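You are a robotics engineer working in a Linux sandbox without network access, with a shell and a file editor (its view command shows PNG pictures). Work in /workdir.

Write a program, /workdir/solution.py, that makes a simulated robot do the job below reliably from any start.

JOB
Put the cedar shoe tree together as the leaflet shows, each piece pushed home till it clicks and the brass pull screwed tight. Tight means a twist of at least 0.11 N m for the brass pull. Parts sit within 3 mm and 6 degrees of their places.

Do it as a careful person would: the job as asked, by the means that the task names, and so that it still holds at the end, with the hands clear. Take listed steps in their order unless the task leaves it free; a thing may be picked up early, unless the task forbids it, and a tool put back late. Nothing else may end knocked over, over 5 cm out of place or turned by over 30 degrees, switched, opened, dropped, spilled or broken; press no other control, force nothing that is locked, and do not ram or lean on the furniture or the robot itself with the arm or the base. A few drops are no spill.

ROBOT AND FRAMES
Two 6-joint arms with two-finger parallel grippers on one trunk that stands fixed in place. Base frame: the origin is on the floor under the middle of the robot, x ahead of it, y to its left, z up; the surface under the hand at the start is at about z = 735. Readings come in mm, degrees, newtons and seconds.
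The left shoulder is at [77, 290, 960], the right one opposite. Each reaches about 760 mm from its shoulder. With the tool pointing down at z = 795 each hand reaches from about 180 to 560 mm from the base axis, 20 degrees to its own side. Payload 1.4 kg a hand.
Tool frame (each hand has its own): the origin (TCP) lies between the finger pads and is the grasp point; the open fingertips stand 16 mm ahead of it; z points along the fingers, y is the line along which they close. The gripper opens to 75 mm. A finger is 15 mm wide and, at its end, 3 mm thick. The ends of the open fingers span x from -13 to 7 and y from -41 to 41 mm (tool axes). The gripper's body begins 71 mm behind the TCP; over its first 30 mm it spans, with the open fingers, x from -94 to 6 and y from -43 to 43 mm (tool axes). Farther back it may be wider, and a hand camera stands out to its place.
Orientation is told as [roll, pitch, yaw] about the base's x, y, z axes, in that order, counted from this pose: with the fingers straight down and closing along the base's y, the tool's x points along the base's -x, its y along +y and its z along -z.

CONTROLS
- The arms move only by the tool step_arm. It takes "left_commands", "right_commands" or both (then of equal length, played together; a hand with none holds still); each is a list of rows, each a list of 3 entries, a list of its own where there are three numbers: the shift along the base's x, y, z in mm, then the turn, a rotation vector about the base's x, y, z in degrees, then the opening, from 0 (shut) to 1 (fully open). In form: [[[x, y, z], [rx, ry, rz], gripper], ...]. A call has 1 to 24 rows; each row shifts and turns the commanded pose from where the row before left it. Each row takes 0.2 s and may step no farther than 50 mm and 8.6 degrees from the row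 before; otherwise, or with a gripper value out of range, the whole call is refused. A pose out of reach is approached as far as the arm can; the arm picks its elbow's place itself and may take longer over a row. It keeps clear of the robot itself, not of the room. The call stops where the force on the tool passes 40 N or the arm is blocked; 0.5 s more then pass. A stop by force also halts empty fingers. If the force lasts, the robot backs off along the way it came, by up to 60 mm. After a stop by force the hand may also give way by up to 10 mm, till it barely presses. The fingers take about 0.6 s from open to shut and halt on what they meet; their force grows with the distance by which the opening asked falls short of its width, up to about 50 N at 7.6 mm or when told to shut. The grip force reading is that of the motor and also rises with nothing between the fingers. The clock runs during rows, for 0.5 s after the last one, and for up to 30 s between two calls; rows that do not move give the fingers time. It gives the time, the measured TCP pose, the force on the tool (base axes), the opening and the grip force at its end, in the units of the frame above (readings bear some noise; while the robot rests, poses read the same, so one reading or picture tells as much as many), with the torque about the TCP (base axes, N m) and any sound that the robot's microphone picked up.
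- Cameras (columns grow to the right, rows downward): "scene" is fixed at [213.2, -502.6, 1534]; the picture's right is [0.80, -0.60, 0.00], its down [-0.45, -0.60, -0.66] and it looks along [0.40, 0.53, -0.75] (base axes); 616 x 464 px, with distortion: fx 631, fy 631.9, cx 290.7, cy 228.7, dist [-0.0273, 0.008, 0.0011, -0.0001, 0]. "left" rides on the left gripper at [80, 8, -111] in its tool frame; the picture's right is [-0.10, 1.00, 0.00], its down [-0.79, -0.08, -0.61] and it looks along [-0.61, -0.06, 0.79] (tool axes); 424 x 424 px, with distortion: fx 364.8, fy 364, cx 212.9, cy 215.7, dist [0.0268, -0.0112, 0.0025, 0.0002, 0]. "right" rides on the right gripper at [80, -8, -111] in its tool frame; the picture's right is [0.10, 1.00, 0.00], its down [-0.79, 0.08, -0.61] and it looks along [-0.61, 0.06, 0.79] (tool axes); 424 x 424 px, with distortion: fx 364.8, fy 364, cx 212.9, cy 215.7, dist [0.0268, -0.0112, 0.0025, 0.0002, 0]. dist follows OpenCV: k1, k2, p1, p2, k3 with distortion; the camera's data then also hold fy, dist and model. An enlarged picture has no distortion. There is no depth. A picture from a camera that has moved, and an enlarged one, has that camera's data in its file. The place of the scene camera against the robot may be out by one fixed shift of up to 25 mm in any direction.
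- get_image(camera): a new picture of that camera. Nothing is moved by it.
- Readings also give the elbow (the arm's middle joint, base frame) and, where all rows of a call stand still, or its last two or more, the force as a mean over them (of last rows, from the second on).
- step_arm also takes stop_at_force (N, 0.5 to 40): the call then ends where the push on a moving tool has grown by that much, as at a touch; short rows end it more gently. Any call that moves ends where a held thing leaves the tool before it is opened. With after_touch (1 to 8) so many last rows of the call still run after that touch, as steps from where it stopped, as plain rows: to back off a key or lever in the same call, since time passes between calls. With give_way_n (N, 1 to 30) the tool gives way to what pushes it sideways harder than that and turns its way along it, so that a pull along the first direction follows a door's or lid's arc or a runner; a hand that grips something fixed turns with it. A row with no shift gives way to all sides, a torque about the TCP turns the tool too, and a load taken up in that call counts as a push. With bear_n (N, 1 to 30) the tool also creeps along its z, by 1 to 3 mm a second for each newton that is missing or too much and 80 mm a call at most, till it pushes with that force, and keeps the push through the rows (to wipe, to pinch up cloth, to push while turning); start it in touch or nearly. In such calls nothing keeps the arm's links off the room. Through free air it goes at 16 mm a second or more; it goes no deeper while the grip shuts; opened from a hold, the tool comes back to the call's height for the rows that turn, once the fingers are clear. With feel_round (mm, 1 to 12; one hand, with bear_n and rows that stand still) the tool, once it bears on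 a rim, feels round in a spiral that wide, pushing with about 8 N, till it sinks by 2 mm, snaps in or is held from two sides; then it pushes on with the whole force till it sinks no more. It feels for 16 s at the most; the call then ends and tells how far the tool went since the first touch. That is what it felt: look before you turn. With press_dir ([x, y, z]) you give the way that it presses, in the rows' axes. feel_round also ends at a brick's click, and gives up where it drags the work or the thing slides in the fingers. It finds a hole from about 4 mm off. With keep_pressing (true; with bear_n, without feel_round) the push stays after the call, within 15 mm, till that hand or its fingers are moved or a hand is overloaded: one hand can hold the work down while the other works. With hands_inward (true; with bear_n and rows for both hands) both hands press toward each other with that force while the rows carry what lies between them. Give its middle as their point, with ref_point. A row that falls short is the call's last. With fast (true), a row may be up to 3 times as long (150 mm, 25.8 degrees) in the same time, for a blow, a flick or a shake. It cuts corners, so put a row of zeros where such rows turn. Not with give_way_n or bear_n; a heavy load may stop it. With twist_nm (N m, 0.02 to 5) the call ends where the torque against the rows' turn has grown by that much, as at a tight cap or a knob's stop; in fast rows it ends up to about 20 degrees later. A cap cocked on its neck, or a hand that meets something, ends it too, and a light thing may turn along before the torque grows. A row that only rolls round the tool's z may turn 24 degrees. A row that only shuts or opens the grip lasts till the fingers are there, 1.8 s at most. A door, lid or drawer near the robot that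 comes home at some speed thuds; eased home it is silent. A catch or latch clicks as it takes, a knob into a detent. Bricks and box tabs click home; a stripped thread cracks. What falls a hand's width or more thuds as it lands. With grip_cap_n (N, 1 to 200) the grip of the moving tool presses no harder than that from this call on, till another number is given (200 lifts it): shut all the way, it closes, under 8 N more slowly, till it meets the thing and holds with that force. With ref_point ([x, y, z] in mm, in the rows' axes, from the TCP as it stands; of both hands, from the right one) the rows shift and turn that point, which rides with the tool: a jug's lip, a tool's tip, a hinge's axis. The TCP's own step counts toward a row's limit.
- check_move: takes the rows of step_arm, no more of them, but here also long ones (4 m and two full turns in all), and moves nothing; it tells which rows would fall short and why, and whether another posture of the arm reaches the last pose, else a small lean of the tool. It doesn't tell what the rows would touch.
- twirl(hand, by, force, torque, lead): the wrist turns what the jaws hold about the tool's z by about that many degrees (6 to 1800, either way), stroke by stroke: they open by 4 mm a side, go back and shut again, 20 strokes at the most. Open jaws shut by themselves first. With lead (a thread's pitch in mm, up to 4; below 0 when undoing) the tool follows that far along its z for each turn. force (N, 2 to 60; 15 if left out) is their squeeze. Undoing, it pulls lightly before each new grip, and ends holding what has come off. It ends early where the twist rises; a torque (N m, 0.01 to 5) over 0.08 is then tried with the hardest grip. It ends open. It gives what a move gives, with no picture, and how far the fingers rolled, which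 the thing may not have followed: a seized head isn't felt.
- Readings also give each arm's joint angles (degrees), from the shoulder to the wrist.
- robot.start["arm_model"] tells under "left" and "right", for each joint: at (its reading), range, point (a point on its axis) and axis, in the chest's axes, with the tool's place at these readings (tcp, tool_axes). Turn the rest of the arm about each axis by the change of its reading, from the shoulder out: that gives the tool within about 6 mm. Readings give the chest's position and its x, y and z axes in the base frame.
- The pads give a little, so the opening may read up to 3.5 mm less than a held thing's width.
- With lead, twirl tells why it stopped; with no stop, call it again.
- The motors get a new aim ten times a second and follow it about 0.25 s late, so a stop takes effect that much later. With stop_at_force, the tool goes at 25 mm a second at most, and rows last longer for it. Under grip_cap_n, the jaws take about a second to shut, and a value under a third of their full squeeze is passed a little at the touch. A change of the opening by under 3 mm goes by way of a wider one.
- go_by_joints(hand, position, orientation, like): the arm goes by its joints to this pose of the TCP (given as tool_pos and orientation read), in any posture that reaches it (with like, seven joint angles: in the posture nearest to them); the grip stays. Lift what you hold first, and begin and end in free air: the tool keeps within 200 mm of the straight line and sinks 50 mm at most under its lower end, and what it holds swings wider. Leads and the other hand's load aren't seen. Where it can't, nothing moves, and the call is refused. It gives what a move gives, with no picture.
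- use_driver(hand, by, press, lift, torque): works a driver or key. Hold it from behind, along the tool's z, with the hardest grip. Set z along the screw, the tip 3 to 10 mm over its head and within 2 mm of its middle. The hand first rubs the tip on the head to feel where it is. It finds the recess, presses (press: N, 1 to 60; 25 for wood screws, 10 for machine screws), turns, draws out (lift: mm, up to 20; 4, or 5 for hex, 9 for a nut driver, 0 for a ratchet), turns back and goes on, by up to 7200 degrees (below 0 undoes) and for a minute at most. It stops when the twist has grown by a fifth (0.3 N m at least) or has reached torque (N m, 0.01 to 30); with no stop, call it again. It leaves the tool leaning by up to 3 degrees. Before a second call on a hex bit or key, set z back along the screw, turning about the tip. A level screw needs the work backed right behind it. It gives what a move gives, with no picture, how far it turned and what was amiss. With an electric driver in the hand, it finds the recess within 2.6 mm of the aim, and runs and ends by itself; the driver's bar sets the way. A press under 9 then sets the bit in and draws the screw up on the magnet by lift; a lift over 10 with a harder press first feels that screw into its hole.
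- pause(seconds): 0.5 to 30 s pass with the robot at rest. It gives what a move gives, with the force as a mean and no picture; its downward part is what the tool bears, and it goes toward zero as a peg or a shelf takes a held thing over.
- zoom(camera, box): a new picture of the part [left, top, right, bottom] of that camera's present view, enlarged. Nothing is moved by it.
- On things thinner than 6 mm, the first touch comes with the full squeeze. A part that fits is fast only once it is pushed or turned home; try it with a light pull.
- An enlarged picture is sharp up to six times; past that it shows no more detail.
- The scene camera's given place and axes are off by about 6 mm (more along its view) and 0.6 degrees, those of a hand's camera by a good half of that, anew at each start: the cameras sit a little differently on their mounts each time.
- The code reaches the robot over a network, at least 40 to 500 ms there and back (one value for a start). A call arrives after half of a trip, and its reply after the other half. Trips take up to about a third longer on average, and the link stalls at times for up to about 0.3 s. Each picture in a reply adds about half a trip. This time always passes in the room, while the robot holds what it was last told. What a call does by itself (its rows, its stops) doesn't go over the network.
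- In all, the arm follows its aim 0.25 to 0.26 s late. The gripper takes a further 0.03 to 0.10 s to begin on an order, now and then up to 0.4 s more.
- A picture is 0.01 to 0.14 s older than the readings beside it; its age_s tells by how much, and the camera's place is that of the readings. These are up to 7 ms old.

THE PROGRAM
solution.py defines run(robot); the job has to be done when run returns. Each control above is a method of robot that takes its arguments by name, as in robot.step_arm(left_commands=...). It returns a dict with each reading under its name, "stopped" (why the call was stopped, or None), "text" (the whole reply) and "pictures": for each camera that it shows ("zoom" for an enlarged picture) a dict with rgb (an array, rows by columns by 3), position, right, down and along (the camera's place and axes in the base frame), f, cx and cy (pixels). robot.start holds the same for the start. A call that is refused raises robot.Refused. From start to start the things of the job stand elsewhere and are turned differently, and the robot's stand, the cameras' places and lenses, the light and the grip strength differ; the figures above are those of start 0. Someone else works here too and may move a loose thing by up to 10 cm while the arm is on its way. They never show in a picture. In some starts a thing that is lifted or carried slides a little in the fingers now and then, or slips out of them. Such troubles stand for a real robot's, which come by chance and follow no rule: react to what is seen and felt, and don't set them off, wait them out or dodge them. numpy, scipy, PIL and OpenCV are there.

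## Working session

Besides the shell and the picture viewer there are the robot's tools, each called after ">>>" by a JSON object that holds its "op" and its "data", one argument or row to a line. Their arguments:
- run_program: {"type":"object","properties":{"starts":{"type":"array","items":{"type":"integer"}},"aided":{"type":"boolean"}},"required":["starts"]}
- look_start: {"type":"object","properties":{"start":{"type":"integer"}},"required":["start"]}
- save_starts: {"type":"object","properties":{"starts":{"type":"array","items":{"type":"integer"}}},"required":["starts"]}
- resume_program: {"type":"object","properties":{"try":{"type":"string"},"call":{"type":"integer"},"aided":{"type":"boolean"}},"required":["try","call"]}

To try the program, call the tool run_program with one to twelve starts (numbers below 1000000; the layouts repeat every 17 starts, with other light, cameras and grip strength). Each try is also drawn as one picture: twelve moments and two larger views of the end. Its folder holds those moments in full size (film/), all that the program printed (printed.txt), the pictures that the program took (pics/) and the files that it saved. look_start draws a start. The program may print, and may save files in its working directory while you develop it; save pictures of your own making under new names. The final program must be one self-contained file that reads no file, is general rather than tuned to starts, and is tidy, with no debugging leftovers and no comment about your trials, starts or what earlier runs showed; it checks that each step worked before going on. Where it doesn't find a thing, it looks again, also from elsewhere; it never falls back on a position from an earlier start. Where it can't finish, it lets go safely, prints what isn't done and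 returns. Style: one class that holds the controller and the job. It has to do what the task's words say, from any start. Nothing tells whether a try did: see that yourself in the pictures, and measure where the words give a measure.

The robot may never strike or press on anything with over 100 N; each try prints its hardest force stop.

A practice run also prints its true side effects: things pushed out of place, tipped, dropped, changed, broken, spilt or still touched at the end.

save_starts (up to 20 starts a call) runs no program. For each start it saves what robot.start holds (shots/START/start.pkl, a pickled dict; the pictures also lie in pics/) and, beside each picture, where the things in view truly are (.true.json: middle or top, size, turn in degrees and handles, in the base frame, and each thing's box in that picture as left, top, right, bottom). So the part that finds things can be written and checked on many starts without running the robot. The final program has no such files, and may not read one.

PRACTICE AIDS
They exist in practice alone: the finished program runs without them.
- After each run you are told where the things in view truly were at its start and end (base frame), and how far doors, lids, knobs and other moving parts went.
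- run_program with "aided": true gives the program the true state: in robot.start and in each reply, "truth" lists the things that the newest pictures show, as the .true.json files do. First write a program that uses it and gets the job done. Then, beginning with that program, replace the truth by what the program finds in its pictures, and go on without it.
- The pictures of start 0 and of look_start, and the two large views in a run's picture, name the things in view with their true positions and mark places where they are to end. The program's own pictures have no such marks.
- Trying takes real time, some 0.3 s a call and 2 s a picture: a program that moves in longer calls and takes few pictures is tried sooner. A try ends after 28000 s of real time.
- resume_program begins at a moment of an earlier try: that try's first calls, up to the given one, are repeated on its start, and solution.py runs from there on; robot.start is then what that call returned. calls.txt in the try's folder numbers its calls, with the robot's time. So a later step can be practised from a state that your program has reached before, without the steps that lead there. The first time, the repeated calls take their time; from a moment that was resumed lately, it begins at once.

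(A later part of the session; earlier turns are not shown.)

```bash
cd /workdir; ls; ls src tools scratch runs; wc -l src/*; cat src/00_head.py; cat src/02_helpers.py
```

```text
pics
runs
scratch
shots
solution.py
src
start0
tools
runs:
002_start1
003_start0
003_start2
004_start6
005_start1
005_start13
005_start14
005_start2
005_start6
005_start7
005_start8
005_start9
006_start6
007_start6
008_start2
009_start2

scratch:
a.png
b.png
col.py
fing0.py
fit1.pkl
fit2.pkl
fit3.pkl
kin1.py
kp.py
sc_a.png
sc_b.png
sol.py
step1.py
t1.py
t2.py
t3.py

src:
00_head.py
02_helpers.py
03_core.py
04_move.py
05_job.py
dev.py
shapes.txt
x1.py

tools:
build.sh
e1.py
e2.py
e3.py
e4.py
export_shapes.py
fing_fit.py
lag.py
lib0.py
model_fit.py
model_fit2.py
model_fit3.py
mont.py
offline.py
show.sh
   46 src/00_head.py
  202 src/02_helpers.py
  311 src/03_core.py
  104 src/04_move.py
  118 src/05_job.py
   89 src/dev.py
   34 src/shapes.txt
    8 src/x1.py
  912 total
"""Puts the cedar shoe tree together: side wing, two tubes, heel block, brass pull.

The arms are soft and their readings are some degrees off, so every part is located by fitting
its outline in the hand cameras' pictures. One Kalman filter holds the parts' poses, the arms'
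joint offsets and the cameras' mounts. Lengths are in mm, angles in degrees, forces in N.
"""
from types import SimpleNamespace as Record

import cv2
import numpy as np
from scipy.ndimage import gaussian_filter1d, map_coordinates
from scipy.spatial import ConvexHull
from scipy.spatial.transform import Rotation

TABLE = 735.0
FULL_GAP = 75.0
DOWN = np.diag([-1.0, 1.0, -1.0, 1.0])
JOINTS = [0, 1, 3, 4, 5, 6]
STIFFNESS = np.array([80.0, 80.0, 80.0, 10.0, 10.0, 10.0])  # N m per radian
FRICTION = np.array([0.22, 0.5, 0.4, 0.42, 0.22, 0.29])  # lag of a moving joint

# A finger's sections in the tool frame: z, front x, back x, inner y, outer y.
FINGER = np.array([[16, 3.5, -3.3, 0, 2.5], [15.3, 6.4, -5.3, 0, 2.7], [0, 6.5, -18.7, 0, 4],
                   [-12, 6.3, -29.6, 0.9, 7.7], [-20, 6.9, -34.8, 0.9, 10.5],
                   [-35, 6.8, -49.7, 1.7, 16.9], [-60, 7, -92, 1.5, 27]])
# Outermost points of a hand with its camera, and the front and top of the robot's shelf.
HAND = [[x, y, z] for x, y, z in ((-94, 45, -60), (-94, -45, -60), (8, 45, -100), (8, -45, -100),
                                  (-45, 35, -160), (-45, -35, -160), (100, 0, -120))]
SHELF = (185.0, 915.0)

# Spots on the table to look at, and where a hand hovers to see what it is about to grip.
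LOOKOUTS = [("right", (490, -180)), ("left", (460, 80)), ("right", (480, -400)),
            ("right", (590, -50)), ("right", (650, -290)), ("left", (570, 150)),
            ("right", (370, -80)), ("left", (360, 60)), ("right", (350, -300)),
            ("left", (450, 260))]
HOVER = (25, 0, -95)

# How each part is gripped: fingertips' place in its frame, the hand's yaws and leans (the first
# is best), how far back the fingers clear it, their gap round it, its width, the squeeze.
TOE_GRIP = Record(tip=(37, 11.5, 6), yaws=(180, 174, 186), leans=(22, 16, 10), clearance=55,
                  gap=75, width=51, force=35)
WING_GRIP = Record(tip=(33, -28.5, 15), yaws=(180, 174, 168, 162, 186, 192), leans=(20, 15, 10),
                   clearance=45, gap=52, width=23, force=30)

# Corners of the wooden parts. Toe and wing share a frame: x runs from the rear face to the tip.
# The heel's x points out of its drilled face. All stand on z = 0.

Trouble = RuntimeError


def frame(shift=(0, 0, 0), turn=(0, 0, 0)):
    """A pose from a position and a rotation vector."""
    pose = np.eye(4)
    pose[:3, :3] = cv2.Rodrigues(np.radians(np.asarray(turn, float)))[0]
    pose[:3, 3] = shift
    return pose


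def inverse(pose):
    return np.linalg.inv(pose)


def rotvec(matrix):
    return Rotation.from_matrix(matrix[:3, :3]).as_rotvec(degrees=True)


def twist(start, end):
    """Shift and turn from one pose to another, in the first one's axes."""
    step = inverse(start) @ end
    return np.r_[step[:3, 3], rotvec(step)]


def stride(start, end):
    """Shift and turn from one pose to another, in the base's axes."""
    return np.r_[end[:3, 3] - start[:3, 3], rotvec(end[:3, :3] @ start[:3, :3].T)]


def nudged(pose, step):
    return pose @ frame(step[:3], step[3:])


def shifted(pose, shift):
    return frame(shift) @ pose


def between(start, end, share):
    step = stride(start, end) * share
    pose = frame(turn=step[3:]) @ start
    pose[:3, 3] = start[:3, 3] + step[:3]
    return pose


def apply(pose, points):
    return np.asarray(points, float) @ pose[:3, :3].T + pose[:3, 3]


def heading(pose):
    return np.degrees(np.arctan2(pose[1, 0], pose[0, 0]))


def on_table(x, y, yaw, level=0.0):
    return frame((x, y, TABLE + level), (0, 0, yaw))


def hand_pose(tip, yaw, lean=0.0, roll=0.0):
    """The tool with its fingertips at tip, its body toward yaw, leaning to its camera's side."""
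    return (frame(tip, (0, 0, yaw)) @ frame(turn=(roll, 0, 0)) @ frame(turn=(0, -lean, 0))
            @ DOWN @ frame((0, 0, -16)))


def piece(points, material):
    """A convex solid with its corners and bounding planes."""
    hull = ConvexHull(points)
    planes = np.unique(hull.equations.round(4), axis=0)
    return Record(points=np.asarray(points, float)[hull.vertices], planes=planes,
                  material=material)


def carved(corners):
    return piece([[float(v) for v in c.split(",")] for c in corners.split()], "wood")


def turned(profile, pose=np.eye(4)):
    """A round brass piece from (z, radius) pairs."""
    angles = np.radians(np.arange(0, 360, 15))
    rings = [np.c_[r * np.cos(angles), r * np.sin(angles), z + 0 * angles] for z, r in profile]
    return piece(apply(pose, np.vstack(rings)), "brass")


def gripper_pieces(gap):
    """Both fingertips first, then the rest of the fingers and the body."""
    levels = [np.array([[x, y + gap / 2, z] for x in (front, back) for y in (inner, outer)])
              for z, front, back, inner, outer in FINGER]
    spans = [levels[:3]] + [levels[i:i + 2] for i in range(2, len(levels) - 1)]
    fingers = [piece(np.vstack(span) * [1, side, 1], "dark") for span in spans for side in (1, -1)]
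    body = [[x, y, z] for x in (-94, 8) for y in (-80, 80) for z in (-100, -58)]
    return fingers + [piece(body, "dark")]


def forward(arm, q):
    """Tool pose and Jacobian (per degree) at these joint angles."""
    pose, axes, points = np.eye(4), [], []
    for axis, point, angle in zip(arm.axes, arm.points, q - arm.zero):
        axes.append(pose[:3, :3] @ axis)
        points.append(apply(pose, point))
        joint = frame(turn=axis * angle)
        joint[:3, 3] = point - joint[:3, :3] @ point
        pose = pose @ joint
    pose = pose @ arm.zero_pose
    axes = np.array(axes)
    return pose, np.vstack([np.radians(np.cross(axes, pose[:3, 3] - points)).T, axes.T])


def joints_for(arm, goal, q, margin=0.0):
    """Joint angles near q that give this tool pose, and by how much they miss it."""
    weight = np.array([1, 1, 1, 4, 4, 4.0])
    for _ in range(40):
        pose, jacobian = forward(arm, q)
        miss = stride(pose, goal) * weight
        if np.abs(miss).max() < 0.01:
            break
        jacobian = jacobian * weight[:, None]
        step = np.linalg.solve(jacobian.T @ jacobian + 0.03 * np.eye(6), jacobian.T @ miss)
        step *= min(1.0, 20 / np.abs(step).max())
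        q = np.clip(q + step, arm.limits[:, 0] + margin, arm.limits[:, 1] - margin)
    return q, np.linalg.norm(miss)


def camera_pose(picture):
    axes = np.transpose([picture["right"], picture["down"], picture["along"]])
    return frame(picture["position"], rotvec(axes))


def project(view, points):
    return points[:, :2] / np.maximum(points[:, 2:], 1.0) * view.focal + view.centre


def sample(image, pixels):
    return map_coordinates(image, [pixels[..., 1], pixels[..., 0]], order=1, mode="nearest")


def colour_maps(view, rgb, table):
    """Per material: a signal that falls across its edge, where it is, and where it is not."""
    red, green, blue = rgb.transpose(2, 0, 1)
    smooth = cv2.GaussianBlur(rgb, (0, 0), 0.8) + 6
    r, g, b = (smooth / table).transpose(2, 0, 1)
    ruddy, yellow = np.log(r / g), np.log(g / b)
    view.signal = {"wood": red - green * table[0] / table[1],
                   "brass": green - blue * table[1] / table[2], "dark": -0.5 * red}
    view.inside = {"wood": (ruddy > 0.22) & (yellow < 0.55), "brass": yellow > 0.48,
                   "dark": (r < 0.55) & (ruddy < 0.2)}
    view.outside = {"wood": (ruddy < 0.12) & (yellow < 0.25), "brass": yellow < 0.42,
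                    "dark": r > 0.55}
    view.murky = (g < 0.36) & (ruddy < 0.15) & (yellow < 0.25)


def outline(view, part, pose, spacing):
    """Points along a convex piece's outline (camera frame), with outward picture normals."""
    corners = apply(pose, part.points)
    corners = corners[corners[:, 2] > 12]
    if len(corners) < 4:
        return np.zeros((0, 3)), np.zeros((0, 2))
    pixels = project(view, corners)
    ring = cv2.convexHull(pixels.astype(np.float32), returnPoints=False)[:, 0]
    after = np.roll(ring, -1)
    sides = pixels[after] - pixels[ring]
    lengths = np.linalg.norm(sides, axis=1) + 1e-9
    ends = np.r_[0, np.cumsum(lengths)]
    along = np.arange(spacing / 2, ends[-1], spacing)
    side = np.searchsorted(ends, along) - 1
    share = ((along - ends[side]) / lengths[side])[:, None]
    first, second = corners[ring[side]], corners[after[side]]
    near, far = (1 - share) / first[:, 2:], share / second[:, 2:]
    normals = sides[side][:, ::-1] * [1, -1] / lengths[side, None]
    return (first * near + second * far) / (near + far), normals


def covered(points, material, solids):
    """Which outline points lie behind a solid, or before one of their own material."""
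    hidden = np.zeros(len(points), bool)
    for kind, planes in solids:
        slope = points @ planes[:, :3].T
        cut = -planes[:, 3] / np.where(np.abs(slope) < 1e-9, 1e-9, slope)
        enter = np.where(slope < 0, cut, 0).max(1)
        leave = np.where(slope > 0, cut, np.inf).min(1)
        hidden |= (enter < leave) & ((enter < 1) | (kind == material))
    return hidden


def solid(part, pose, margin):
    planes = part.planes @ inverse(pose)
    planes[:, 3] -= margin
    return part.material, planes


def find_edges(view, pixels, normals, material, reach):
    """Distance along each normal to the material's edge, and whether there is one."""
    steps = np.arange(-reach - 3, reach + 3.01, 0.5)
    track = pixels[:, None] + normals[:, None] * steps[None, :, None]
    fall = -gaussian_filter1d(sample(view.signal[material], track), 1.6, axis=1, order=1)
    column, row = np.clip(track.round().astype(int), 0, view.size - 1).transpose(2, 0, 1)
    inside, outside = view.inside[material][row, column], view.outside[material][row, column]
    fitting = (inside[:, :-12] | inside[:, 2:-10]) & (outside[:, 12:] | outside[:, 10:-2])
    score = fall[:, 6:-6] * fitting * np.exp(-0.5 * (steps[6:-6] / reach) ** 2)
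    best, index = score.argmax(1) + 6, np.arange(len(pixels))
    before, peak, after = fall[index, best - 1], fall[index, best], fall[index, best + 1]
    fine = np.clip(0.5 * (before - after) / np.minimum(before - 2 * peak + after, -1e-9), -1, 1)
    return steps[best] + 0.5 * fine, score.max(1) > 0.5
```

```bash
cd /workdir; cat src/03_core.py
```

```text
class ShoeTreeJob:
    """The controller (sensing, seeing, moving) and the steps of the job."""

    def __init__(self, robot):
        self.robot = robot
        self.left, self.right = self.arms = [self.make_arm("left", 0), self.make_arm("right", 12)]
        along_x = frame(turn=(0, 90, 0))
        tube = [turned([(-53.5, 3.4), (-52.3, 4.5), (52.3, 4.5), (53.5, 3.4)], along_x)]
        pull = [turned([(12, 8), (16, 12.5), (24.5, 12.5), (27.5, 8.5), (29, 3)]),
                turned([(0, 8), (12, 8)])]
        self.things = []
        self.toe = self.make_thing("toe block", [carved(TOE_CORNERS)])
        self.wing = self.make_thing("side wing", [carved(WING_CORNERS)])
        self.heel = self.make_thing("heel block", [carved(HEEL_CORNERS)])
        self.tubes = [self.make_thing(name, tube, level=18.0, spin=3, yaws=range(0, 180, 6))
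                      for name in ("first tube", "second tube")]
        self.pull = self.make_thing("brass pull", pull, spin=5, yaws=[0])
        arm_spread = [1.5, 2, 2, 2.5, 2.5, 2.5, 4, 3, 5, 0.3, 0.3, 0.3]
        self.cov = np.diag(np.r_[arm_spread, arm_spread, np.zeros(6 * len(self.things))] ** 2)
        self.clicks = 0
        self.sense(robot.start)
        for arm in self.arms:
            arm.command, arm.opening = arm.read, min(1.0, arm.gap / FULL_GAP)
            arm.camera = inverse(arm.read) @ camera_pose(robot.start["pictures"][arm.name])

    def make_arm(self, name, slot):
        start = self.robot.start
        model = start["arm_model"][name]
        chest = np.eye(4)
        chest[:3, :3], chest[:3, 3] = np.transpose(start["chest axes"]), start["chest position"]
        axes = np.array(model["axis"])[JOINTS] @ chest[:3, :3].T
        tool = Rotation.from_matrix(chest[:3, :3] @ np.transpose(model["tool_axes"]))
        return Record(name=name, slot=slot, zero=np.array(model["at"])[JOINTS],
                      limits=np.array(model["range"])[JOINTS],
                      axes=axes / np.linalg.norm(axes, axis=1)[:, None],
                      points=apply(chest, np.array(model["point"])[JOINTS]),
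                      zero_pose=frame(apply(chest, model["tcp"]), tool.as_rotvec(degrees=True)),
                      offsets=np.zeros(6), mount=np.zeros(6), sag=np.zeros(6), way=np.zeros(6),
                      q=None, table_colour=None, calibrated=False)

    def make_thing(self, name, pieces, level=0.0, spin=None, yaws=range(0, 360, 12)):
        """level: height of its frame when lying; spin: the turn that its outline doesn't show."""
        corners = np.vstack([part.points for part in pieces])
        thing = Record(name=name, pieces=pieces, level=level, spin=spin, yaws=yaws, pose=None,
                       holder=None, slot=24 + 6 * len(self.things), middle=corners.mean(0))
        self.things.append(thing)
        return thing

    # ---- What is known: readings and the filter

    def sense(self, reply):
        """Takes in a reply's readings."""
        for arm in self.arms:
            turn = Rotation.from_euler("xyz", reply[arm.name + "_orientation"], degrees=True)
            pose = frame(reply[arm.name + "_tool_pos"], turn.as_rotvec(degrees=True)) @ DOWN
            self.note_pose(arm, pose, np.array(reply[arm.name + "_joint angles"])[JOINTS])
            arm.gap = reply[arm.name + "_finger_gap"]
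        self.clicks += "click" in reply["text"]
        return reply

    def note_pose(self, arm, pose, angles):
        """Notes a tool's pose as read. The joint offsets grow less sure as the arm moves."""
        q = joints_for(arm, pose, angles, -5.0)[0]
        if arm.q is not None:
            moved, index = np.abs(q - arm.q), arm.slot + np.arange(6)
            self.cov[index, index] += (0.002 * moved + 0.0008 * moved.mean()
                                       + 0.01 * np.minimum(moved, 1.0))
        arm.read, arm.q = pose, q

    def tool(self, arm, change=None):
        """The true pose of an arm's tool."""
        extra = 0 if change is None else change[arm.slot:arm.slot + 6]
        return forward(arm, arm.q + arm.offsets + extra)[0]

    def where(self, thing, change=None):
        """The true pose of a thing in the base frame."""
        pose = thing.pose if change is None else nudged(thing.pose, change[thing.slot:][:6])
        return self.tool(thing.holder, change) @ pose if thing.holder else pose

    def camera(self, view, change=None):
        arm = view.arm
        mount = arm.mount + (0 if change is None else change[arm.slot + 6:arm.slot + 12])
        return self.tool(arm, change) @ shifted(arm.camera, mount[:3]) @ frame(turn=mount[3:])

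    def seen_from(self, view, thing, change=None):
        """A thing's pose in the camera's frame; None stands for the camera's own gripper."""
        pose = self.where(thing, change) if thing else self.tool(view.arm, change)
        return inverse(self.camera(view, change)) @ pose

    def sensitivity(self, view, thing, change):
        """How that pose changes with the filter's state."""
        slots = set(range(view.arm.slot, view.arm.slot + 12))
        if thing:
            slots |= set(range(thing.slot, thing.slot + 6))
            if thing.holder:
                slots |= set(range(thing.holder.slot, thing.holder.slot + 6))
        pose, jacobian = self.seen_from(view, thing, change), np.zeros((6, len(change)))
        for slot in slots:
            probe = change.copy()
            probe[slot] += 0.01
            jacobian[:, slot] = twist(pose, self.seen_from(view, thing, probe)) / 0.01
        return pose, jacobian

    def absorb(self, view, thing, fit):
        """Updates the filter with a fitted outline."""
        change = np.zeros(len(self.cov))
        for _ in range(3):
            pose, jacobian = self.sensitivity(view, thing, change)
            spread = jacobian @ self.cov @ jacobian.T + 0.12 ** 2 * np.eye(6)
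            gain = self.cov @ jacobian.T @ np.linalg.inv(np.eye(6) + fit.weight @ spread)
            change = gain @ (fit.pull - fit.weight @ (twist(fit.pose, pose) - jacobian @ change))
        self.cov -= gain @ fit.weight @ jacobian @ self.cov
        self.cov = (self.cov + self.cov.T) / 2
        for arm in self.arms:
            arm.offsets = arm.offsets + change[arm.slot:arm.slot + 6]
            arm.mount = arm.mount + change[arm.slot + 6:arm.slot + 12]
        for other in self.things:
            if other.pose is not None:
                other.pose = nudged(other.pose, change[other.slot:other.slot + 6])

    def doubt(self, thing, shift, turn, afresh=False):
        """Allows that a thing has moved: along the table, or between the fingers."""
        block = slice(thing.slot, thing.slot + 6)
        if afresh:
            self.cov[block, :] = self.cov[:, block] = 0
        if thing.holder:
            to_thing = np.kron(np.eye(2), thing.pose[:3, :3].T)
            to_thing[:3, 3:] = np.radians(np.cross(thing.pose[:3, :3].T, thing.pose[:3, 3])) * -1
            spread = to_thing * [shift, shift / 3, shift, turn / 2, turn, turn / 2]
        else:
            spread = np.diag([shift, shift, 0, 0, 0, turn])
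        if thing.spin:
            spread[thing.spin] = 0
        self.cov[block, block] += spread @ spread.T

    def lay(self, thing, pose, shift=3.0, turn=3.0):
        """Notes that a thing lies on the table at about this pose."""
        thing.holder = None
        thing.pose = on_table(pose[0, 3], pose[1, 3], heading(pose), thing.level)
        self.doubt(thing, shift, turn, afresh=True)

    # ---- Seeing

    def picture(self, arm):
        picture = self.robot.get_image(camera=arm.name)["pictures"][arm.name]
        self.note_pose(arm, camera_pose(picture) @ inverse(arm.camera), arm.q)
        rgb = picture["rgb"].astype(np.float32)
        view = Record(arm=arm, size=np.array(rgb.shape[1::-1]),
                      focal=np.array([picture["f"], picture.get("fy", picture["f"])]),
                      centre=np.array([picture["cx"], picture["cy"]]))
        lens = np.c_[np.r_[np.diag(view.focal), [[0, 0]]], np.r_[view.centre, 1]]
        grid = cv2.initUndistortRectifyMap(lens, np.array(picture.get("dist", np.zeros(5))), None,
                                           lens, rgb.shape[1::-1], cv2.CV_32FC1)
        rgb = cv2.remap(rgb, *grid, cv2.INTER_CUBIC, borderMode=cv2.BORDER_REPLICATE).clip(0)
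        if arm.table_colour is None:
            arm.table_colour = np.median(rgb[20:170, 60:-60].reshape(-1, 3), axis=0) + 6
        colour_maps(view, rgb, arm.table_colour)
        view.grippers = {hand.name: gripper_pieces(hand.gap) for hand in self.arms}
        return view

    def solids(self, view, apart_from):
        """All that may hide a thing, as (piece, pose in the camera's frame)."""
        back, found = inverse(self.camera(view)), []
        for thing in self.things:
            if thing is not apart_from and thing.pose is not None:
                found += [(part, back @ self.where(thing)) for part in thing.pieces]
        for hand in self.arms:
            if apart_from or hand is not view.arm:
                pose = back @ self.tool(hand)
                found += [(part, pose) for part in view.grippers[hand.name]]
        return found

    def measure(self, view, pieces, pose, reach, others):
        """Edge offsets (mm) along the visible outline, and how a change of pose moves them."""
        rows, whole = [], 0
        for part in pieces:
            scale = max(apply(pose, part.points)[:, 2].mean(), 60) / view.focal[0]
            points, normals = outline(view, part, pose, max(2.0, 1.2 / scale))
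            pixels = project(view, points)
            whole += len(points)
            keep = ((pixels > 5) & (pixels < view.size - 6)).all(1)
            siblings = [solid(other, pose, 0.3) for other in pieces if other is not part]
            keep[keep] = ~covered(points[keep], part.material, others + siblings)
            if not keep.any():
                continue
            points, normals, pixels = points[keep], normals[keep], pixels[keep]
            offsets, found = find_edges(view, pixels, normals, part.material,
                                        np.ceil(max(1.5, reach / scale)))
            column, row = (pixels + 2.5 * normals).round().astype(int).T
            scales = points[:, 2] / view.focal[0]
            outward = np.c_[normals, -(normals * points[:, :2]).sum(1) / points[:, 2]]
            outward = outward @ pose[:3, :3]
            lever = np.radians(np.cross(apply(inverse(pose), points), outward))
            sector = np.floor(np.arctan2(normals[:, 1], normals[:, 0]) * 4 / np.pi)
            table = np.c_[outward, lever, scales, offsets * scales, found, sector]
            rows.append(table[found | ~view.murky[row, column]])
        rows = np.vstack(rows) if rows else np.zeros((0, 10))
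        return rows[:, :7], rows[:, 7], rows[:, 8] > 0, rows[:, 9], whole

    def fit(self, view, thing, start, spread, reach):
        """Fits an outline from a guessed pose; quality is the share of it that lies on edges."""
        pieces = thing.pieces if thing else view.grippers[view.arm.name][:4]
        others = [solid(part, pose, 1.5) for part, pose in self.solids(view, thing)]
        prior = np.zeros((7, 7))
        prior[:6, :6], prior[6, 6] = np.linalg.inv(spread + 0.12 ** 2 * np.eye(6)), 1 / 0.3 ** 2
        state, reaches = np.zeros(7), [reach]
        while reaches[-1] > 0.8:
            reaches.append(reaches[-1] * 0.75)
        for reach in reaches + reaches[-1:] * 2:
            pose = nudged(start, state[:6])
            slopes, offsets, found, sectors, whole = self.measure(view, pieces, pose, reach, others)
            if found.sum() < 12:
                return Record(quality=0.0, shown=len(found) / max(whole, 1), count=len(found))
            pixel = slopes[:, 6]
            error = offsets - pixel * state[6]
            noise = np.hypot(np.hypot(0.25, 0.5 * pixel), 0.4 * reach)
            weights = found / noise ** 2 / (1 + (2 * error / noise) ** 2)
            normal = slopes.T @ (slopes * weights[:, None])
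            state += np.linalg.solve(normal + prior, slopes.T @ (weights * error) - prior @ state)
        pull = slopes.T @ (weights * offsets)
        lump = normal[:6, 6] / (normal[6, 6] + prior[6, 6])
        close = found & (np.abs(error) < np.maximum(0.45, 0.8 * pixel))
        _, sector, crowd = np.unique(sectors, return_inverse=True, return_counts=True)
        quality = np.average(close, weights=1 / np.maximum(crowd[sector], 4))
        strain = state @ prior @ state
        return Record(pose=pose, weight=normal[:6, :6] - np.outer(lump, normal[6, :6]),
                      pull=pull[:6] - lump * pull[6], shown=len(found) / whole, count=len(found),
                      quality=quality - 0.01 * max(0.0, strain - 20))

    def track(self, view, thing):
        """Looks for a thing where it is expected. True: seen; False: not there; None: hidden."""
        pose, jacobian = self.sensitivity(view, thing, np.zeros(len(self.cov)))
        spread = jacobian @ self.cov @ jacobian.T
        sigma = np.sqrt(np.abs(np.diag(spread)))
        reach = np.clip(2 * (sigma[:3].max() + 0.8 * sigma[3:].max()), 2.0, 10.0)
        fit = self.fit(view, thing, pose, spread, reach)
        if fit.count < 25 or fit.shown < 0.2:
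            return None
        if fit.quality < 0.6:
            return False
        self.absorb(view, thing, fit)
        return True

    def guesses(self, view, thing):
        """Poses on the table at which a thing's shape covers patches of its colour, best first."""
        material, camera = thing.pieces[0].material, self.camera(view)
        mask = cv2.morphologyEx(view.inside[material].astype(np.uint8), cv2.MORPH_CLOSE,
                                np.ones((3, 3)))
        evidence = 2 * mask.astype(np.float32) - 1
        for part, pose in self.solids(view, thing):
            corners = apply(pose, part.points)
            if (corners[:, 2] > 12).all():
                hull = cv2.convexHull(project(view, corners).astype(np.int32))
                cv2.fillConvexPoly(evidence, hull, 0)
            elif part.material == "dark":
                evidence[view.murky] = 0

        def placed(pixel, yaw):
            ray = camera[:3, :3] @ np.r_[(pixel - view.centre) / view.focal, 1]
            drop = camera[2, 3] - TABLE - thing.level - thing.middle[2]
            spot = camera[:3, 3] + ray * drop / max(-ray[2], 0.1)
            return frame(spot, (0, 0, yaw)) @ frame(-thing.middle)

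        pad, found = 150, []
        padded = cv2.copyMakeBorder(evidence, pad, pad, pad, pad, cv2.BORDER_CONSTANT, value=0)
        _, _, boxes, middles = cv2.connectedComponentsWithStats((evidence > 0).astype(np.uint8))
        for (x, y, width, height, area), middle in zip(boxes[1:], middles[1:]):
            for yaw in thing.yaws if area > 60 else []:
                pose = inverse(camera) @ placed(middle, yaw)
                shapes = [project(view, apply(pose, part.points)) - middle for part in thing.pieces]
                half = int(np.abs(np.vstack(shapes)).max()) + 5
                if half > pad or pose[2, 3] > 750:
                    continue
                stamp = np.zeros((2 * half + 1, 2 * half + 1), np.float32)
                for shape in shapes:
                    hull = cv2.convexHull((8 * (shape + half)).astype(np.int32))
                    cv2.fillConvexPoly(stamp, hull, 1, shift=3)
                if area < 0.25 * stamp.sum():
                    continue
                rim = cv2.dilate(stamp, np.ones((7, 7))) - stamp
                window = padded[y + pad - half:y + height + pad + half,
                                x + pad - half:x + width + pad + half]
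                scores = cv2.matchTemplate(window, stamp / stamp.sum() - rim / rim.sum(),
                                           cv2.TM_CCORR)
                _, score, _, peak = cv2.minMaxLoc(scores)
                found.append((score, placed(np.add(peak, (x, y)), yaw)))
        found.sort(key=lambda guess: -guess[0])
        chosen = []
        for score, pose in found:
            gaps = [twist(pose @ frame(thing.middle), other @ frame(thing.middle))
                    for other in chosen]
            if score > 0.8 and all(np.hypot(*gap[:2]) > 15 or abs(gap[5]) > 15 for gap in gaps):
                chosen.append(pose)
        return chosen[:8]

    def detect(self, view, thing):
        """Looks for a thing anywhere on the table in this picture."""
        best, thing.holder, thing.pose = None, None, None
        for pose in self.guesses(view, thing):
            self.lay(thing, pose, 6.0, 8.0)
            start, jacobian = self.sensitivity(view, thing, np.zeros(len(self.cov)))
            fit = self.fit(view, thing, start, jacobian @ self.cov @ jacobian.T, 5.0)
            if fit.quality > 0.75 and fit.shown > 0.55 and (not best or fit.quality > best.quality):
                best = fit
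        thing.pose = None
        if best:
            self.lay(thing, self.camera(view) @ best.pose, 50.0, 20.0)
            self.absorb(view, thing, best)
        return bool(best)
```

```bash
cd /workdir; cat src/04_move.py src/05_job.py src/dev.py src/x1.py; cat tools/build.sh tools/show.sh
```

```text
    def look(self, arm, *things):
        """Takes a picture and finds these things in it. True if all of them are seen."""
        view, seen = self.picture(arm), True
        for thing in things:
            if thing.holder:
                seen &= self.track_held(view, thing)
            else:
                seen &= self.track_lying(view, thing)
        return seen

    def track_lying(self, view, thing):
        before = thing.pose
        verdict = False if before is None else self.track(view, thing)
        if verdict is False:
            return self.detect(view, thing)
        return bool(verdict)

    def track_held(self, view, thing):
        for shift, turn in (1.0, 1.0), (4.0, 6.0):
            self.doubt(thing, shift, turn)
            if self.track(view, thing):
                return True
        return False

    # ---- Moving

    def drive(self, paths, **options):
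        """Sends the arms through lists of commanded poses, keyed by the arms' names."""
        arms = [arm for arm in self.arms if arm.name in paths]
        rows = {arm.name: [] for arm in arms}
        for poses in zip(*(paths[arm.name] for arm in arms)):
            steps = [stride(arm.command, pose) for arm, pose in zip(arms, poses)]
            count = 1 + int(max(max(np.linalg.norm(step[:3]) / 49, np.linalg.norm(step[3:]) / 8.4)
                                for step in steps))
            for arm, pose, step in zip(arms, poses, steps):
                row = [(step[:3] / count).tolist(), (step[3:] / count).tolist(), arm.opening]
                rows[arm.name] += [row] * count
                arm.command = pose
        for first in range(0, len(rows[arms[0].name]), 24):
            commands = {name + "_commands": row[first:first + 24] for name, row in rows.items()}
            if self.sense(self.robot.step_arm(**commands, **options))["stopped"]:
                for arm in arms:
                    arm.command = arm.read
                return False
        return True

    def commands(self, arm, poses, loads=None):
        """Commands that take the tool through true poses, allowing for friction and for loads."""
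        q, path = arm.q + arm.offsets, []
        for index, pose in enumerate(poses):
            before, q = q, joints_for(arm, pose, q)[0]
            arm.way = np.clip((q - before) / 0.04, -1, 1)
            arm.aim = q - arm.offsets + arm.sag + FRICTION * arm.way
            if loads is not None:
                force, point = loads[index]
                wrench = np.r_[np.degrees(force), np.cross(point - pose[:3, 3], force)] / 1000
                arm.aim = arm.aim + np.degrees(forward(arm, q)[1].T @ wrench / STIFFNESS)
            path.append(forward(arm, arm.aim)[0])
        return path

    def move(self, arm, *goals, speed=40.0, corrections=0, free=True):
        """Moves in straight lines through true poses; speed is in mm a row."""
        start, poses = self.tool(arm), []
        for goal in goals:
            step = stride(start, goal)
            length = max(np.linalg.norm(step[:3]), 6 * np.linalg.norm(step[3:]))
            shares = list(np.linspace(0, 1, 2 + int(length / speed))[1:])
            if length > 12 and goal is goals[-1]:
                shares.insert(-1, 1 - 0.25 / len(shares))
            poses += [between(start, goal, share) for share in shares]
            start = goal
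        if not self.drive({arm.name: self.commands(arm, poses)}):
            raise Trouble(f"the {arm.name} hand met something on its way")
        miss = stride(self.tool(arm), goals[-1])
        if free and np.linalg.norm(miss[:3]) < 12:
            lag = np.clip(arm.aim - arm.q - FRICTION * arm.way, -2.5, 2.5)
            arm.sag = np.where(np.abs(arm.way) > 0.5, lag, arm.sag)
        if corrections and (np.linalg.norm(miss[:3]) > 0.6 or np.linalg.norm(miss[3:]) > 0.5):
            return self.move(arm, goals[-1], corrections=corrections - 1)
        return np.linalg.norm(miss[:3])

    def travel(self, arm, goal, height=100.0, **options):
        """Moves to a pose with the tool at least this high over the table on the way."""
        start, level = self.tool(arm), TABLE + height
        ends = [shifted(pose, (0, 0, level - pose[2, 3])) for pose in (start, goal)
                if pose[2, 3] < level - 5]
        far = np.linalg.norm(stride(start, goal)[:2]) > 25
        return self.move(arm, *(ends if far else []), goal, **options)

    def set_gap(self, arm, gap, rows=1, **options):
        arm.opening = float(np.clip(gap / FULL_GAP, 0, 1))
        self.drive({arm.name: [arm.command] * rows}, **options)

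    def reachable(self, arm, pose):
        """Whether the arm reaches a pose with room to spare, clear of the robot's shelf."""
        toward = pose[:2, 3] - arm.points[0, :2]
        bearing = np.degrees(np.arctan2(toward[1], toward[0]))
        roll = (heading(pose @ DOWN) - bearing + 180) % 360 - 180
        signs = np.sign([arm.axes[0, 2], -arm.axes[5] @ arm.zero_pose[:3, 2]])
        seed = np.array([signs[0] * bearing, 40, 110, 30, 90, signs[1] * np.clip(roll, -100, 100)])
        q, miss = joints_for(arm, pose, seed, margin=np.array([6, 6, 22, 6, 6, 6]))
        hand = apply(pose, HAND)
        return miss < 0.5 and not ((hand[:, 0] < SHELF[0]) & (hand[:, 2] < SHELF[1])).any()

    # ---- Finding and handling parts

    def lookout(self, arm, spot, height=340.0):
        """A pose from which the arm's camera sees a spot on the table above the fingertips."""
        toward = np.subtract(spot, arm.points[0, :2])
        bearing = np.degrees(np.arctan2(toward[1], toward[0]))
        back = max(np.linalg.norm(toward) - 190, 130)
        lean = np.degrees(np.arctan2(back, height)) - 24
        camera = frame((*spot, TABLE + height), (0, 0, bearing)) @ frame((-back, 0, 0), (0, -lean, 0))
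        return camera @ DOWN @ frame((-80, 0, 111))

    def park(self, arm):
        side = np.sign(arm.points[0, 1])
        self.travel(arm, hand_pose((300, side * 300, TABLE + 190), 0, 5), height=170)

    def survey(self, wanted):
        """Looks over the table, from one place after another, till these things are found."""
        for name, spot in LOOKOUTS:
            arm = self.left if name == "left" else self.right
            if arm.calibrated and all(thing.pose is not None for thing in wanted):
                continue
            if any(thing.holder is arm for thing in self.things):
                continue
            other = self.right if arm is self.left else self.left
            if abs(other.read[1, 3]) < 200:
                self.park(other)
            arm.opening = 1.0
            self.travel(arm, self.lookout(arm, spot), height=170)
            view = self.picture(arm)
            arm.calibrated |= bool(self.track(view, None))
            for thing in self.things:
                if thing.pose is None:
                    self.detect(view, thing)
                elif not thing.holder:
                    self.track(view, thing)
        for thing in wanted:
            if thing.pose is None:
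                raise Trouble(f"the {thing.name} is not to be found")

    def plan_grasp(self, arm, thing, grip):
        """The reachable grasp, in the thing's frame, that is nearest to the wanted one."""
        options = [(lean, roll, yaw) for lean in grip.leans for roll in range(-20, 21, 4)
                   for yaw in grip.yaws]
        options.sort(key=lambda o: abs(o[0] - grip.leans[0]) + 1.5 * abs(o[1])
                     + abs(o[2] - grip.yaws[0]))
        for lean, roll, yaw in options:
            grasp = hand_pose(grip.tip, yaw, lean, roll)
            pose = self.where(thing) @ grasp
            if self.reachable(arm, pose) and self.reachable(arm, pose @ frame(HOVER)):
                return grasp, hand_pose(grip.tip, grip.yaws[0], lean)
        raise Trouble(f"the {thing.name} is out of reach")

    def close_in(self, arm, thing, grip):
        """Brings the open fingers round a thing. None if it is no longer where it was."""
        grasp, square = self.plan_grasp(arm, thing, grip)
        planned = self.where(thing)
        arm.opening = 1.0
        for back in HOVER, (0, 0, -grip.clearance):
            self.travel(arm, self.where(thing) @ grasp @ frame(back))
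            if not self.look(arm, thing):
                thing.pose = None
                return None
            moved = twist(planned, self.where(thing))
            if np.linalg.norm(moved[:3]) > 30 or abs(moved[5]) > 10:
                return None
            arm.opening = grip.gap / FULL_GAP
        goal = self.where(thing) @ grasp
        self.move(arm, goal @ frame((0, 0, -grip.clearance + 5)), goal, speed=15, corrections=2)
        return square

    def pick(self, arm, thing, grip):
        """Finds a thing, grips it and sees how it sits in the fingers."""
        for _ in range(6):
            if thing.pose is None:
                self.survey([thing])
            square = self.close_in(arm, thing, grip)
            if square is None:
                continue
            lying = self.where(thing)
            self.set_gap(arm, 0, grip_cap_n=grip.force)
            if abs(arm.gap - grip.width) < 6:
                thing.holder, thing.pose = arm, inverse(square)
                self.doubt(thing, 2.0, 3.0, afresh=True)
                if self.look(arm, thing):
                    return
            self.lay(thing, lying, 10.0, 10.0)
            self.set_gap(arm, grip.gap)
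            self.move(arm, self.tool(arm) @ frame(HOVER))
        raise Trouble(f"the {thing.name} could not be gripped")

    def bring(self, thing, pose):
        """The tool pose that puts a held thing at this pose."""
        return pose @ inverse(thing.pose)

    def carry(self, thing, pose, lift=60.0):
        """Carries a held thing to a pose."""
        arm = thing.holder
        up = shifted(self.tool(arm), (0, 0, lift))
        goal = self.bring(thing, pose)
        self.move(arm, up, shifted(goal, (0, 0, up[2, 3] - goal[2, 3])), goal, speed=30)

    def put_down(self, thing, pose, gap=FULL_GAP):
        arm = thing.holder
        self.carry(thing, shifted(pose, (0, 0, 10)))
        if not self.look(arm, thing):
            raise Trouble(f"the {thing.name} slipped out")
        self.move(arm, self.bring(thing, shifted(pose, (0, 0, -2))), speed=6, free=False)
        self.release(thing, gap)

    def release(self, thing, gap):
        arm = thing.holder
        self.lay(thing, self.where(thing))
        self.set_gap(arm, gap)
        self.move(arm, self.tool(arm) @ frame((0, 0, -55)), speed=20)
        arm.opening = 1.0
        self.move(arm, self.tool(arm) @ frame((25, 0, -40)))
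        return self.look(arm, thing)


# ======== development harness (not part of the final program)
import pickle, os, sys, time, traceback, copy
np.set_printoptions(suppress=True, linewidth=200, precision=1)
TRUE = {'cedar toe block': ('toe', 78.3, (58, 13, 26)), 'cedar side wing': ('wing', -40.7, (51, -27.4, 24)),
        'cedar heel block': ('heel', -113.5, (-31.4, 1.4, 25))}
class Proxy:
    Refused = None
    def __init__(s, robot, n=0):
        s.r = robot; s.start = robot.start; s.n = n; s.Refused = robot.Refused; s.truth = {}; s.log = []; s.last = robot.start
    def __getattr__(s, name):
        f = getattr(s.r, name)
        def call(**kw):
            out = f(**kw); s.n += 1
            if 't' in out: s.last = out
            s.any = out
            for t in out.get('truth') or []: s.truth[t['name']] = t
            lines = [l for l in out.get('text', '').split('\n') if not l.startswith(('t:', 'left_', 'right_', 'chest', 'left joints', 'right joints', 'Picture', 'picture'))]
            if name not in ('get_image', 'zoom') and (lines or out['stopped']): print(f'  [{s.n}] {name}:', ' | '.join(lines)[:400], out['stopped'] or '')
            s.log.append((name, kw, {k: v for k, v in out.items() if k != 'pictures'}))
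            return out
        return call
class Dev(ShoeTreeJob):
    def say(s, *a): print(f'[{s.robot.n}]', *a)
    def point(s, name):
        d = {k: v for k, v in s.__dict__.items() if k not in ('robot', 'shots', 'view')}
        pickle.dump((s.robot.n, d), open(f'cp_{name}.pkl', 'wb')); s.say('CHECKPOINT', name, 't', s.robot.last['t'])
    def picture(s, arm, *a, **k):
        s.flush(); before = pickle.dumps({k: v for k, v in s.__dict__.items() if k not in ('robot', 'shots', 'view')})
        v = super().picture(arm, *a, **k); r = s.robot.any
        pic = list(r['pictures'].values())[0]
        s.view = (v, pic['rgb'], s.robot.n); v.notes = []
        pickle.dump((before, r), open(f'v{s.robot.n:03d}.pkl', 'wb'))
        return v
    def sense(s, reply):
        s.flush(); return super().sense(reply)
    def flush(s):
        if getattr(s, 'view', None) is None: return
        v, rgb, n = s.view; s.view = None
        im = np.ascontiguousarray(rgb[..., ::-1])
        for t in s.things + [None]:
            if t is not None and t.pose is None: continue
            for part in (t.pieces if t else v.grippers[v.arm.name][:2]):
                P, _ = outline(v, part, s.seen_from(v, t), 7)
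                for p in project(v, P):
                    if abs(p).max() < 2000: cv2.circle(im, tuple(np.round(p * 4).astype(int).tolist()), 2, (0, 255, 0) if t else (255, 255, 0), -1, cv2.LINE_AA, 2)
        cv2.putText(im, f'{n} {v.arm.name}', (4, 14), 0, 0.5, (255, 0, 0), 1, cv2.LINE_AA)
        cv2.imwrite(f'o{n:03d}.jpg', im)
    def fit(s, view, thing, *a, **k):
        f = super().fit(view, thing, *a, **k); view.lastfit = f; return f
    def track(s, view, thing, *a, **k):
        old = s.seen_from(view, thing); r = super().track(view, thing, *a, **k); f = view.lastfit
        s.say(f'track {view.arm.name} {thing.name if thing else "fingers"}{" held" if thing and thing.holder else ""}: {r} q={f.quality:.2f} shown={f.shown:.2f} n={f.count}', twist(old, s.seen_from(view, thing)) if r else '', s.versus(thing) if r else '')
        return r
    def detect(s, view, thing, *a, **k):
        r = super().detect(view, thing, *a, **k)
        s.say(f'detect {view.arm.name} {thing.name}: {r}', (s.where(thing)[:3, 3], round(heading(s.where(thing)))) if r else '', s.versus(thing) if r else '')
        return r
    def versus(s, thing):
        if thing is None: return ''
        for k, (n, dy, c) in TRUE.items():
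            if getattr(s, n) is thing and k in s.robot.truth:
                t = s.robot.truth[k]; W = s.where(thing)
                return f"vs truth {apply(W, c) - t['centre']} {(heading(W) - t['yaw'] - dy + 180) % 360 - 180:.1f}"
        return ''
    def move(s, arm, *goals, **k):
        r = super().move(arm, *goals, **k)
        if not k.get('corrections') or True: s.say(f'move {arm.name} to {goals[-1][:3, 3]} miss {stride(goals[-1], s.tool(arm))}')
        return r
    def set_gap(s, arm, gap, **k):
        super().set_gap(arm, gap, **k); s.say(f'gap {arm.name} {gap} -> {arm.gap} force {s.robot.last[arm.name + "_grip_force"]}')
    def scene(s, spot=None, half=70):
        p = s.robot.get_image(camera='scene')['pictures']['scene'] if not hasattr(s, 'scenecam') else s.scenecam
        s.scenecam = {k: v for k, v in p.items() if k != 'rgb'}
        if spot is not None:
            d = np.subtract(spot, p['position']); z = d @ p['along']; u = p['cx'] + p['f'] * (d @ p['right']) / z; v = p['cy'] + p['f'] * (d @ p['down']) / z
            u = int(np.clip(u, half, 616 - half)); v = int(np.clip(v, half * .75 + 1, 463 - half * .75))
            im = s.robot.zoom(camera='scene', box=[u - half, int(v - half * .75), u + half, int(v + half * .75)])['pictures']['zoom']['rgb']
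            cv2.imwrite(f'o{s.robot.n:03d}.jpg', im[..., ::-1])
def boot(robot, path=None):
    if path is None: return Dev(Proxy(robot))
    n, d = pickle.load(open(path, 'rb')); job = Dev.__new__(Dev); job.__dict__.update(d); job.robot = Proxy(robot, n)
    return job
def run(robot):
    job = boot(robot, globals().get('RESUME'))
    try: experiment(job)
    except Exception: traceback.print_exc(file=sys.stdout)
    job.flush(); pickle.dump(job.robot.log, open('log.pkl', 'wb')); job.point('end')
def experiment(j):
    j.survey(j.things); j.point('surveyed')
    j.park(j.left)
    j.pick(j.right, j.toe, TOE_GRIP)
    j.put_down(j.toe, on_table(335, -20, -75)); j.point('toe')
    j.pick(j.right, j.wing, WING_GRIP); j.point('wing')
    j.carry(j.wing, j.where(j.toe) @ frame((0, -22, 3)))
    j.look(j.right, j.wing, j.toe); j.point('near')
#!/bin/sh
# usage: build.sh [dev files...]  -> solution.py
cd /workdir
cat src/00_head.py src/shapes.txt src/02_helpers.py src/03_core.py src/04_move.py src/05_job.py "$@" > ${OUT:-solution.py}
#!/bin/sh
# show.sh rundir first last cols width
cd /workdir; f=""; for i in $1/o*.jpg; do n=$(basename $i .jpg | tr -d o); if [ $(expr $n + 0) -ge ${2:-0} ] && [ $(expr $n + 0) -le ${3:-9999} ]; then f="$f $i"; fi; done
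python3 tools/mont.py scratch/a.png ${4:-4} ${5:-424} $f
```

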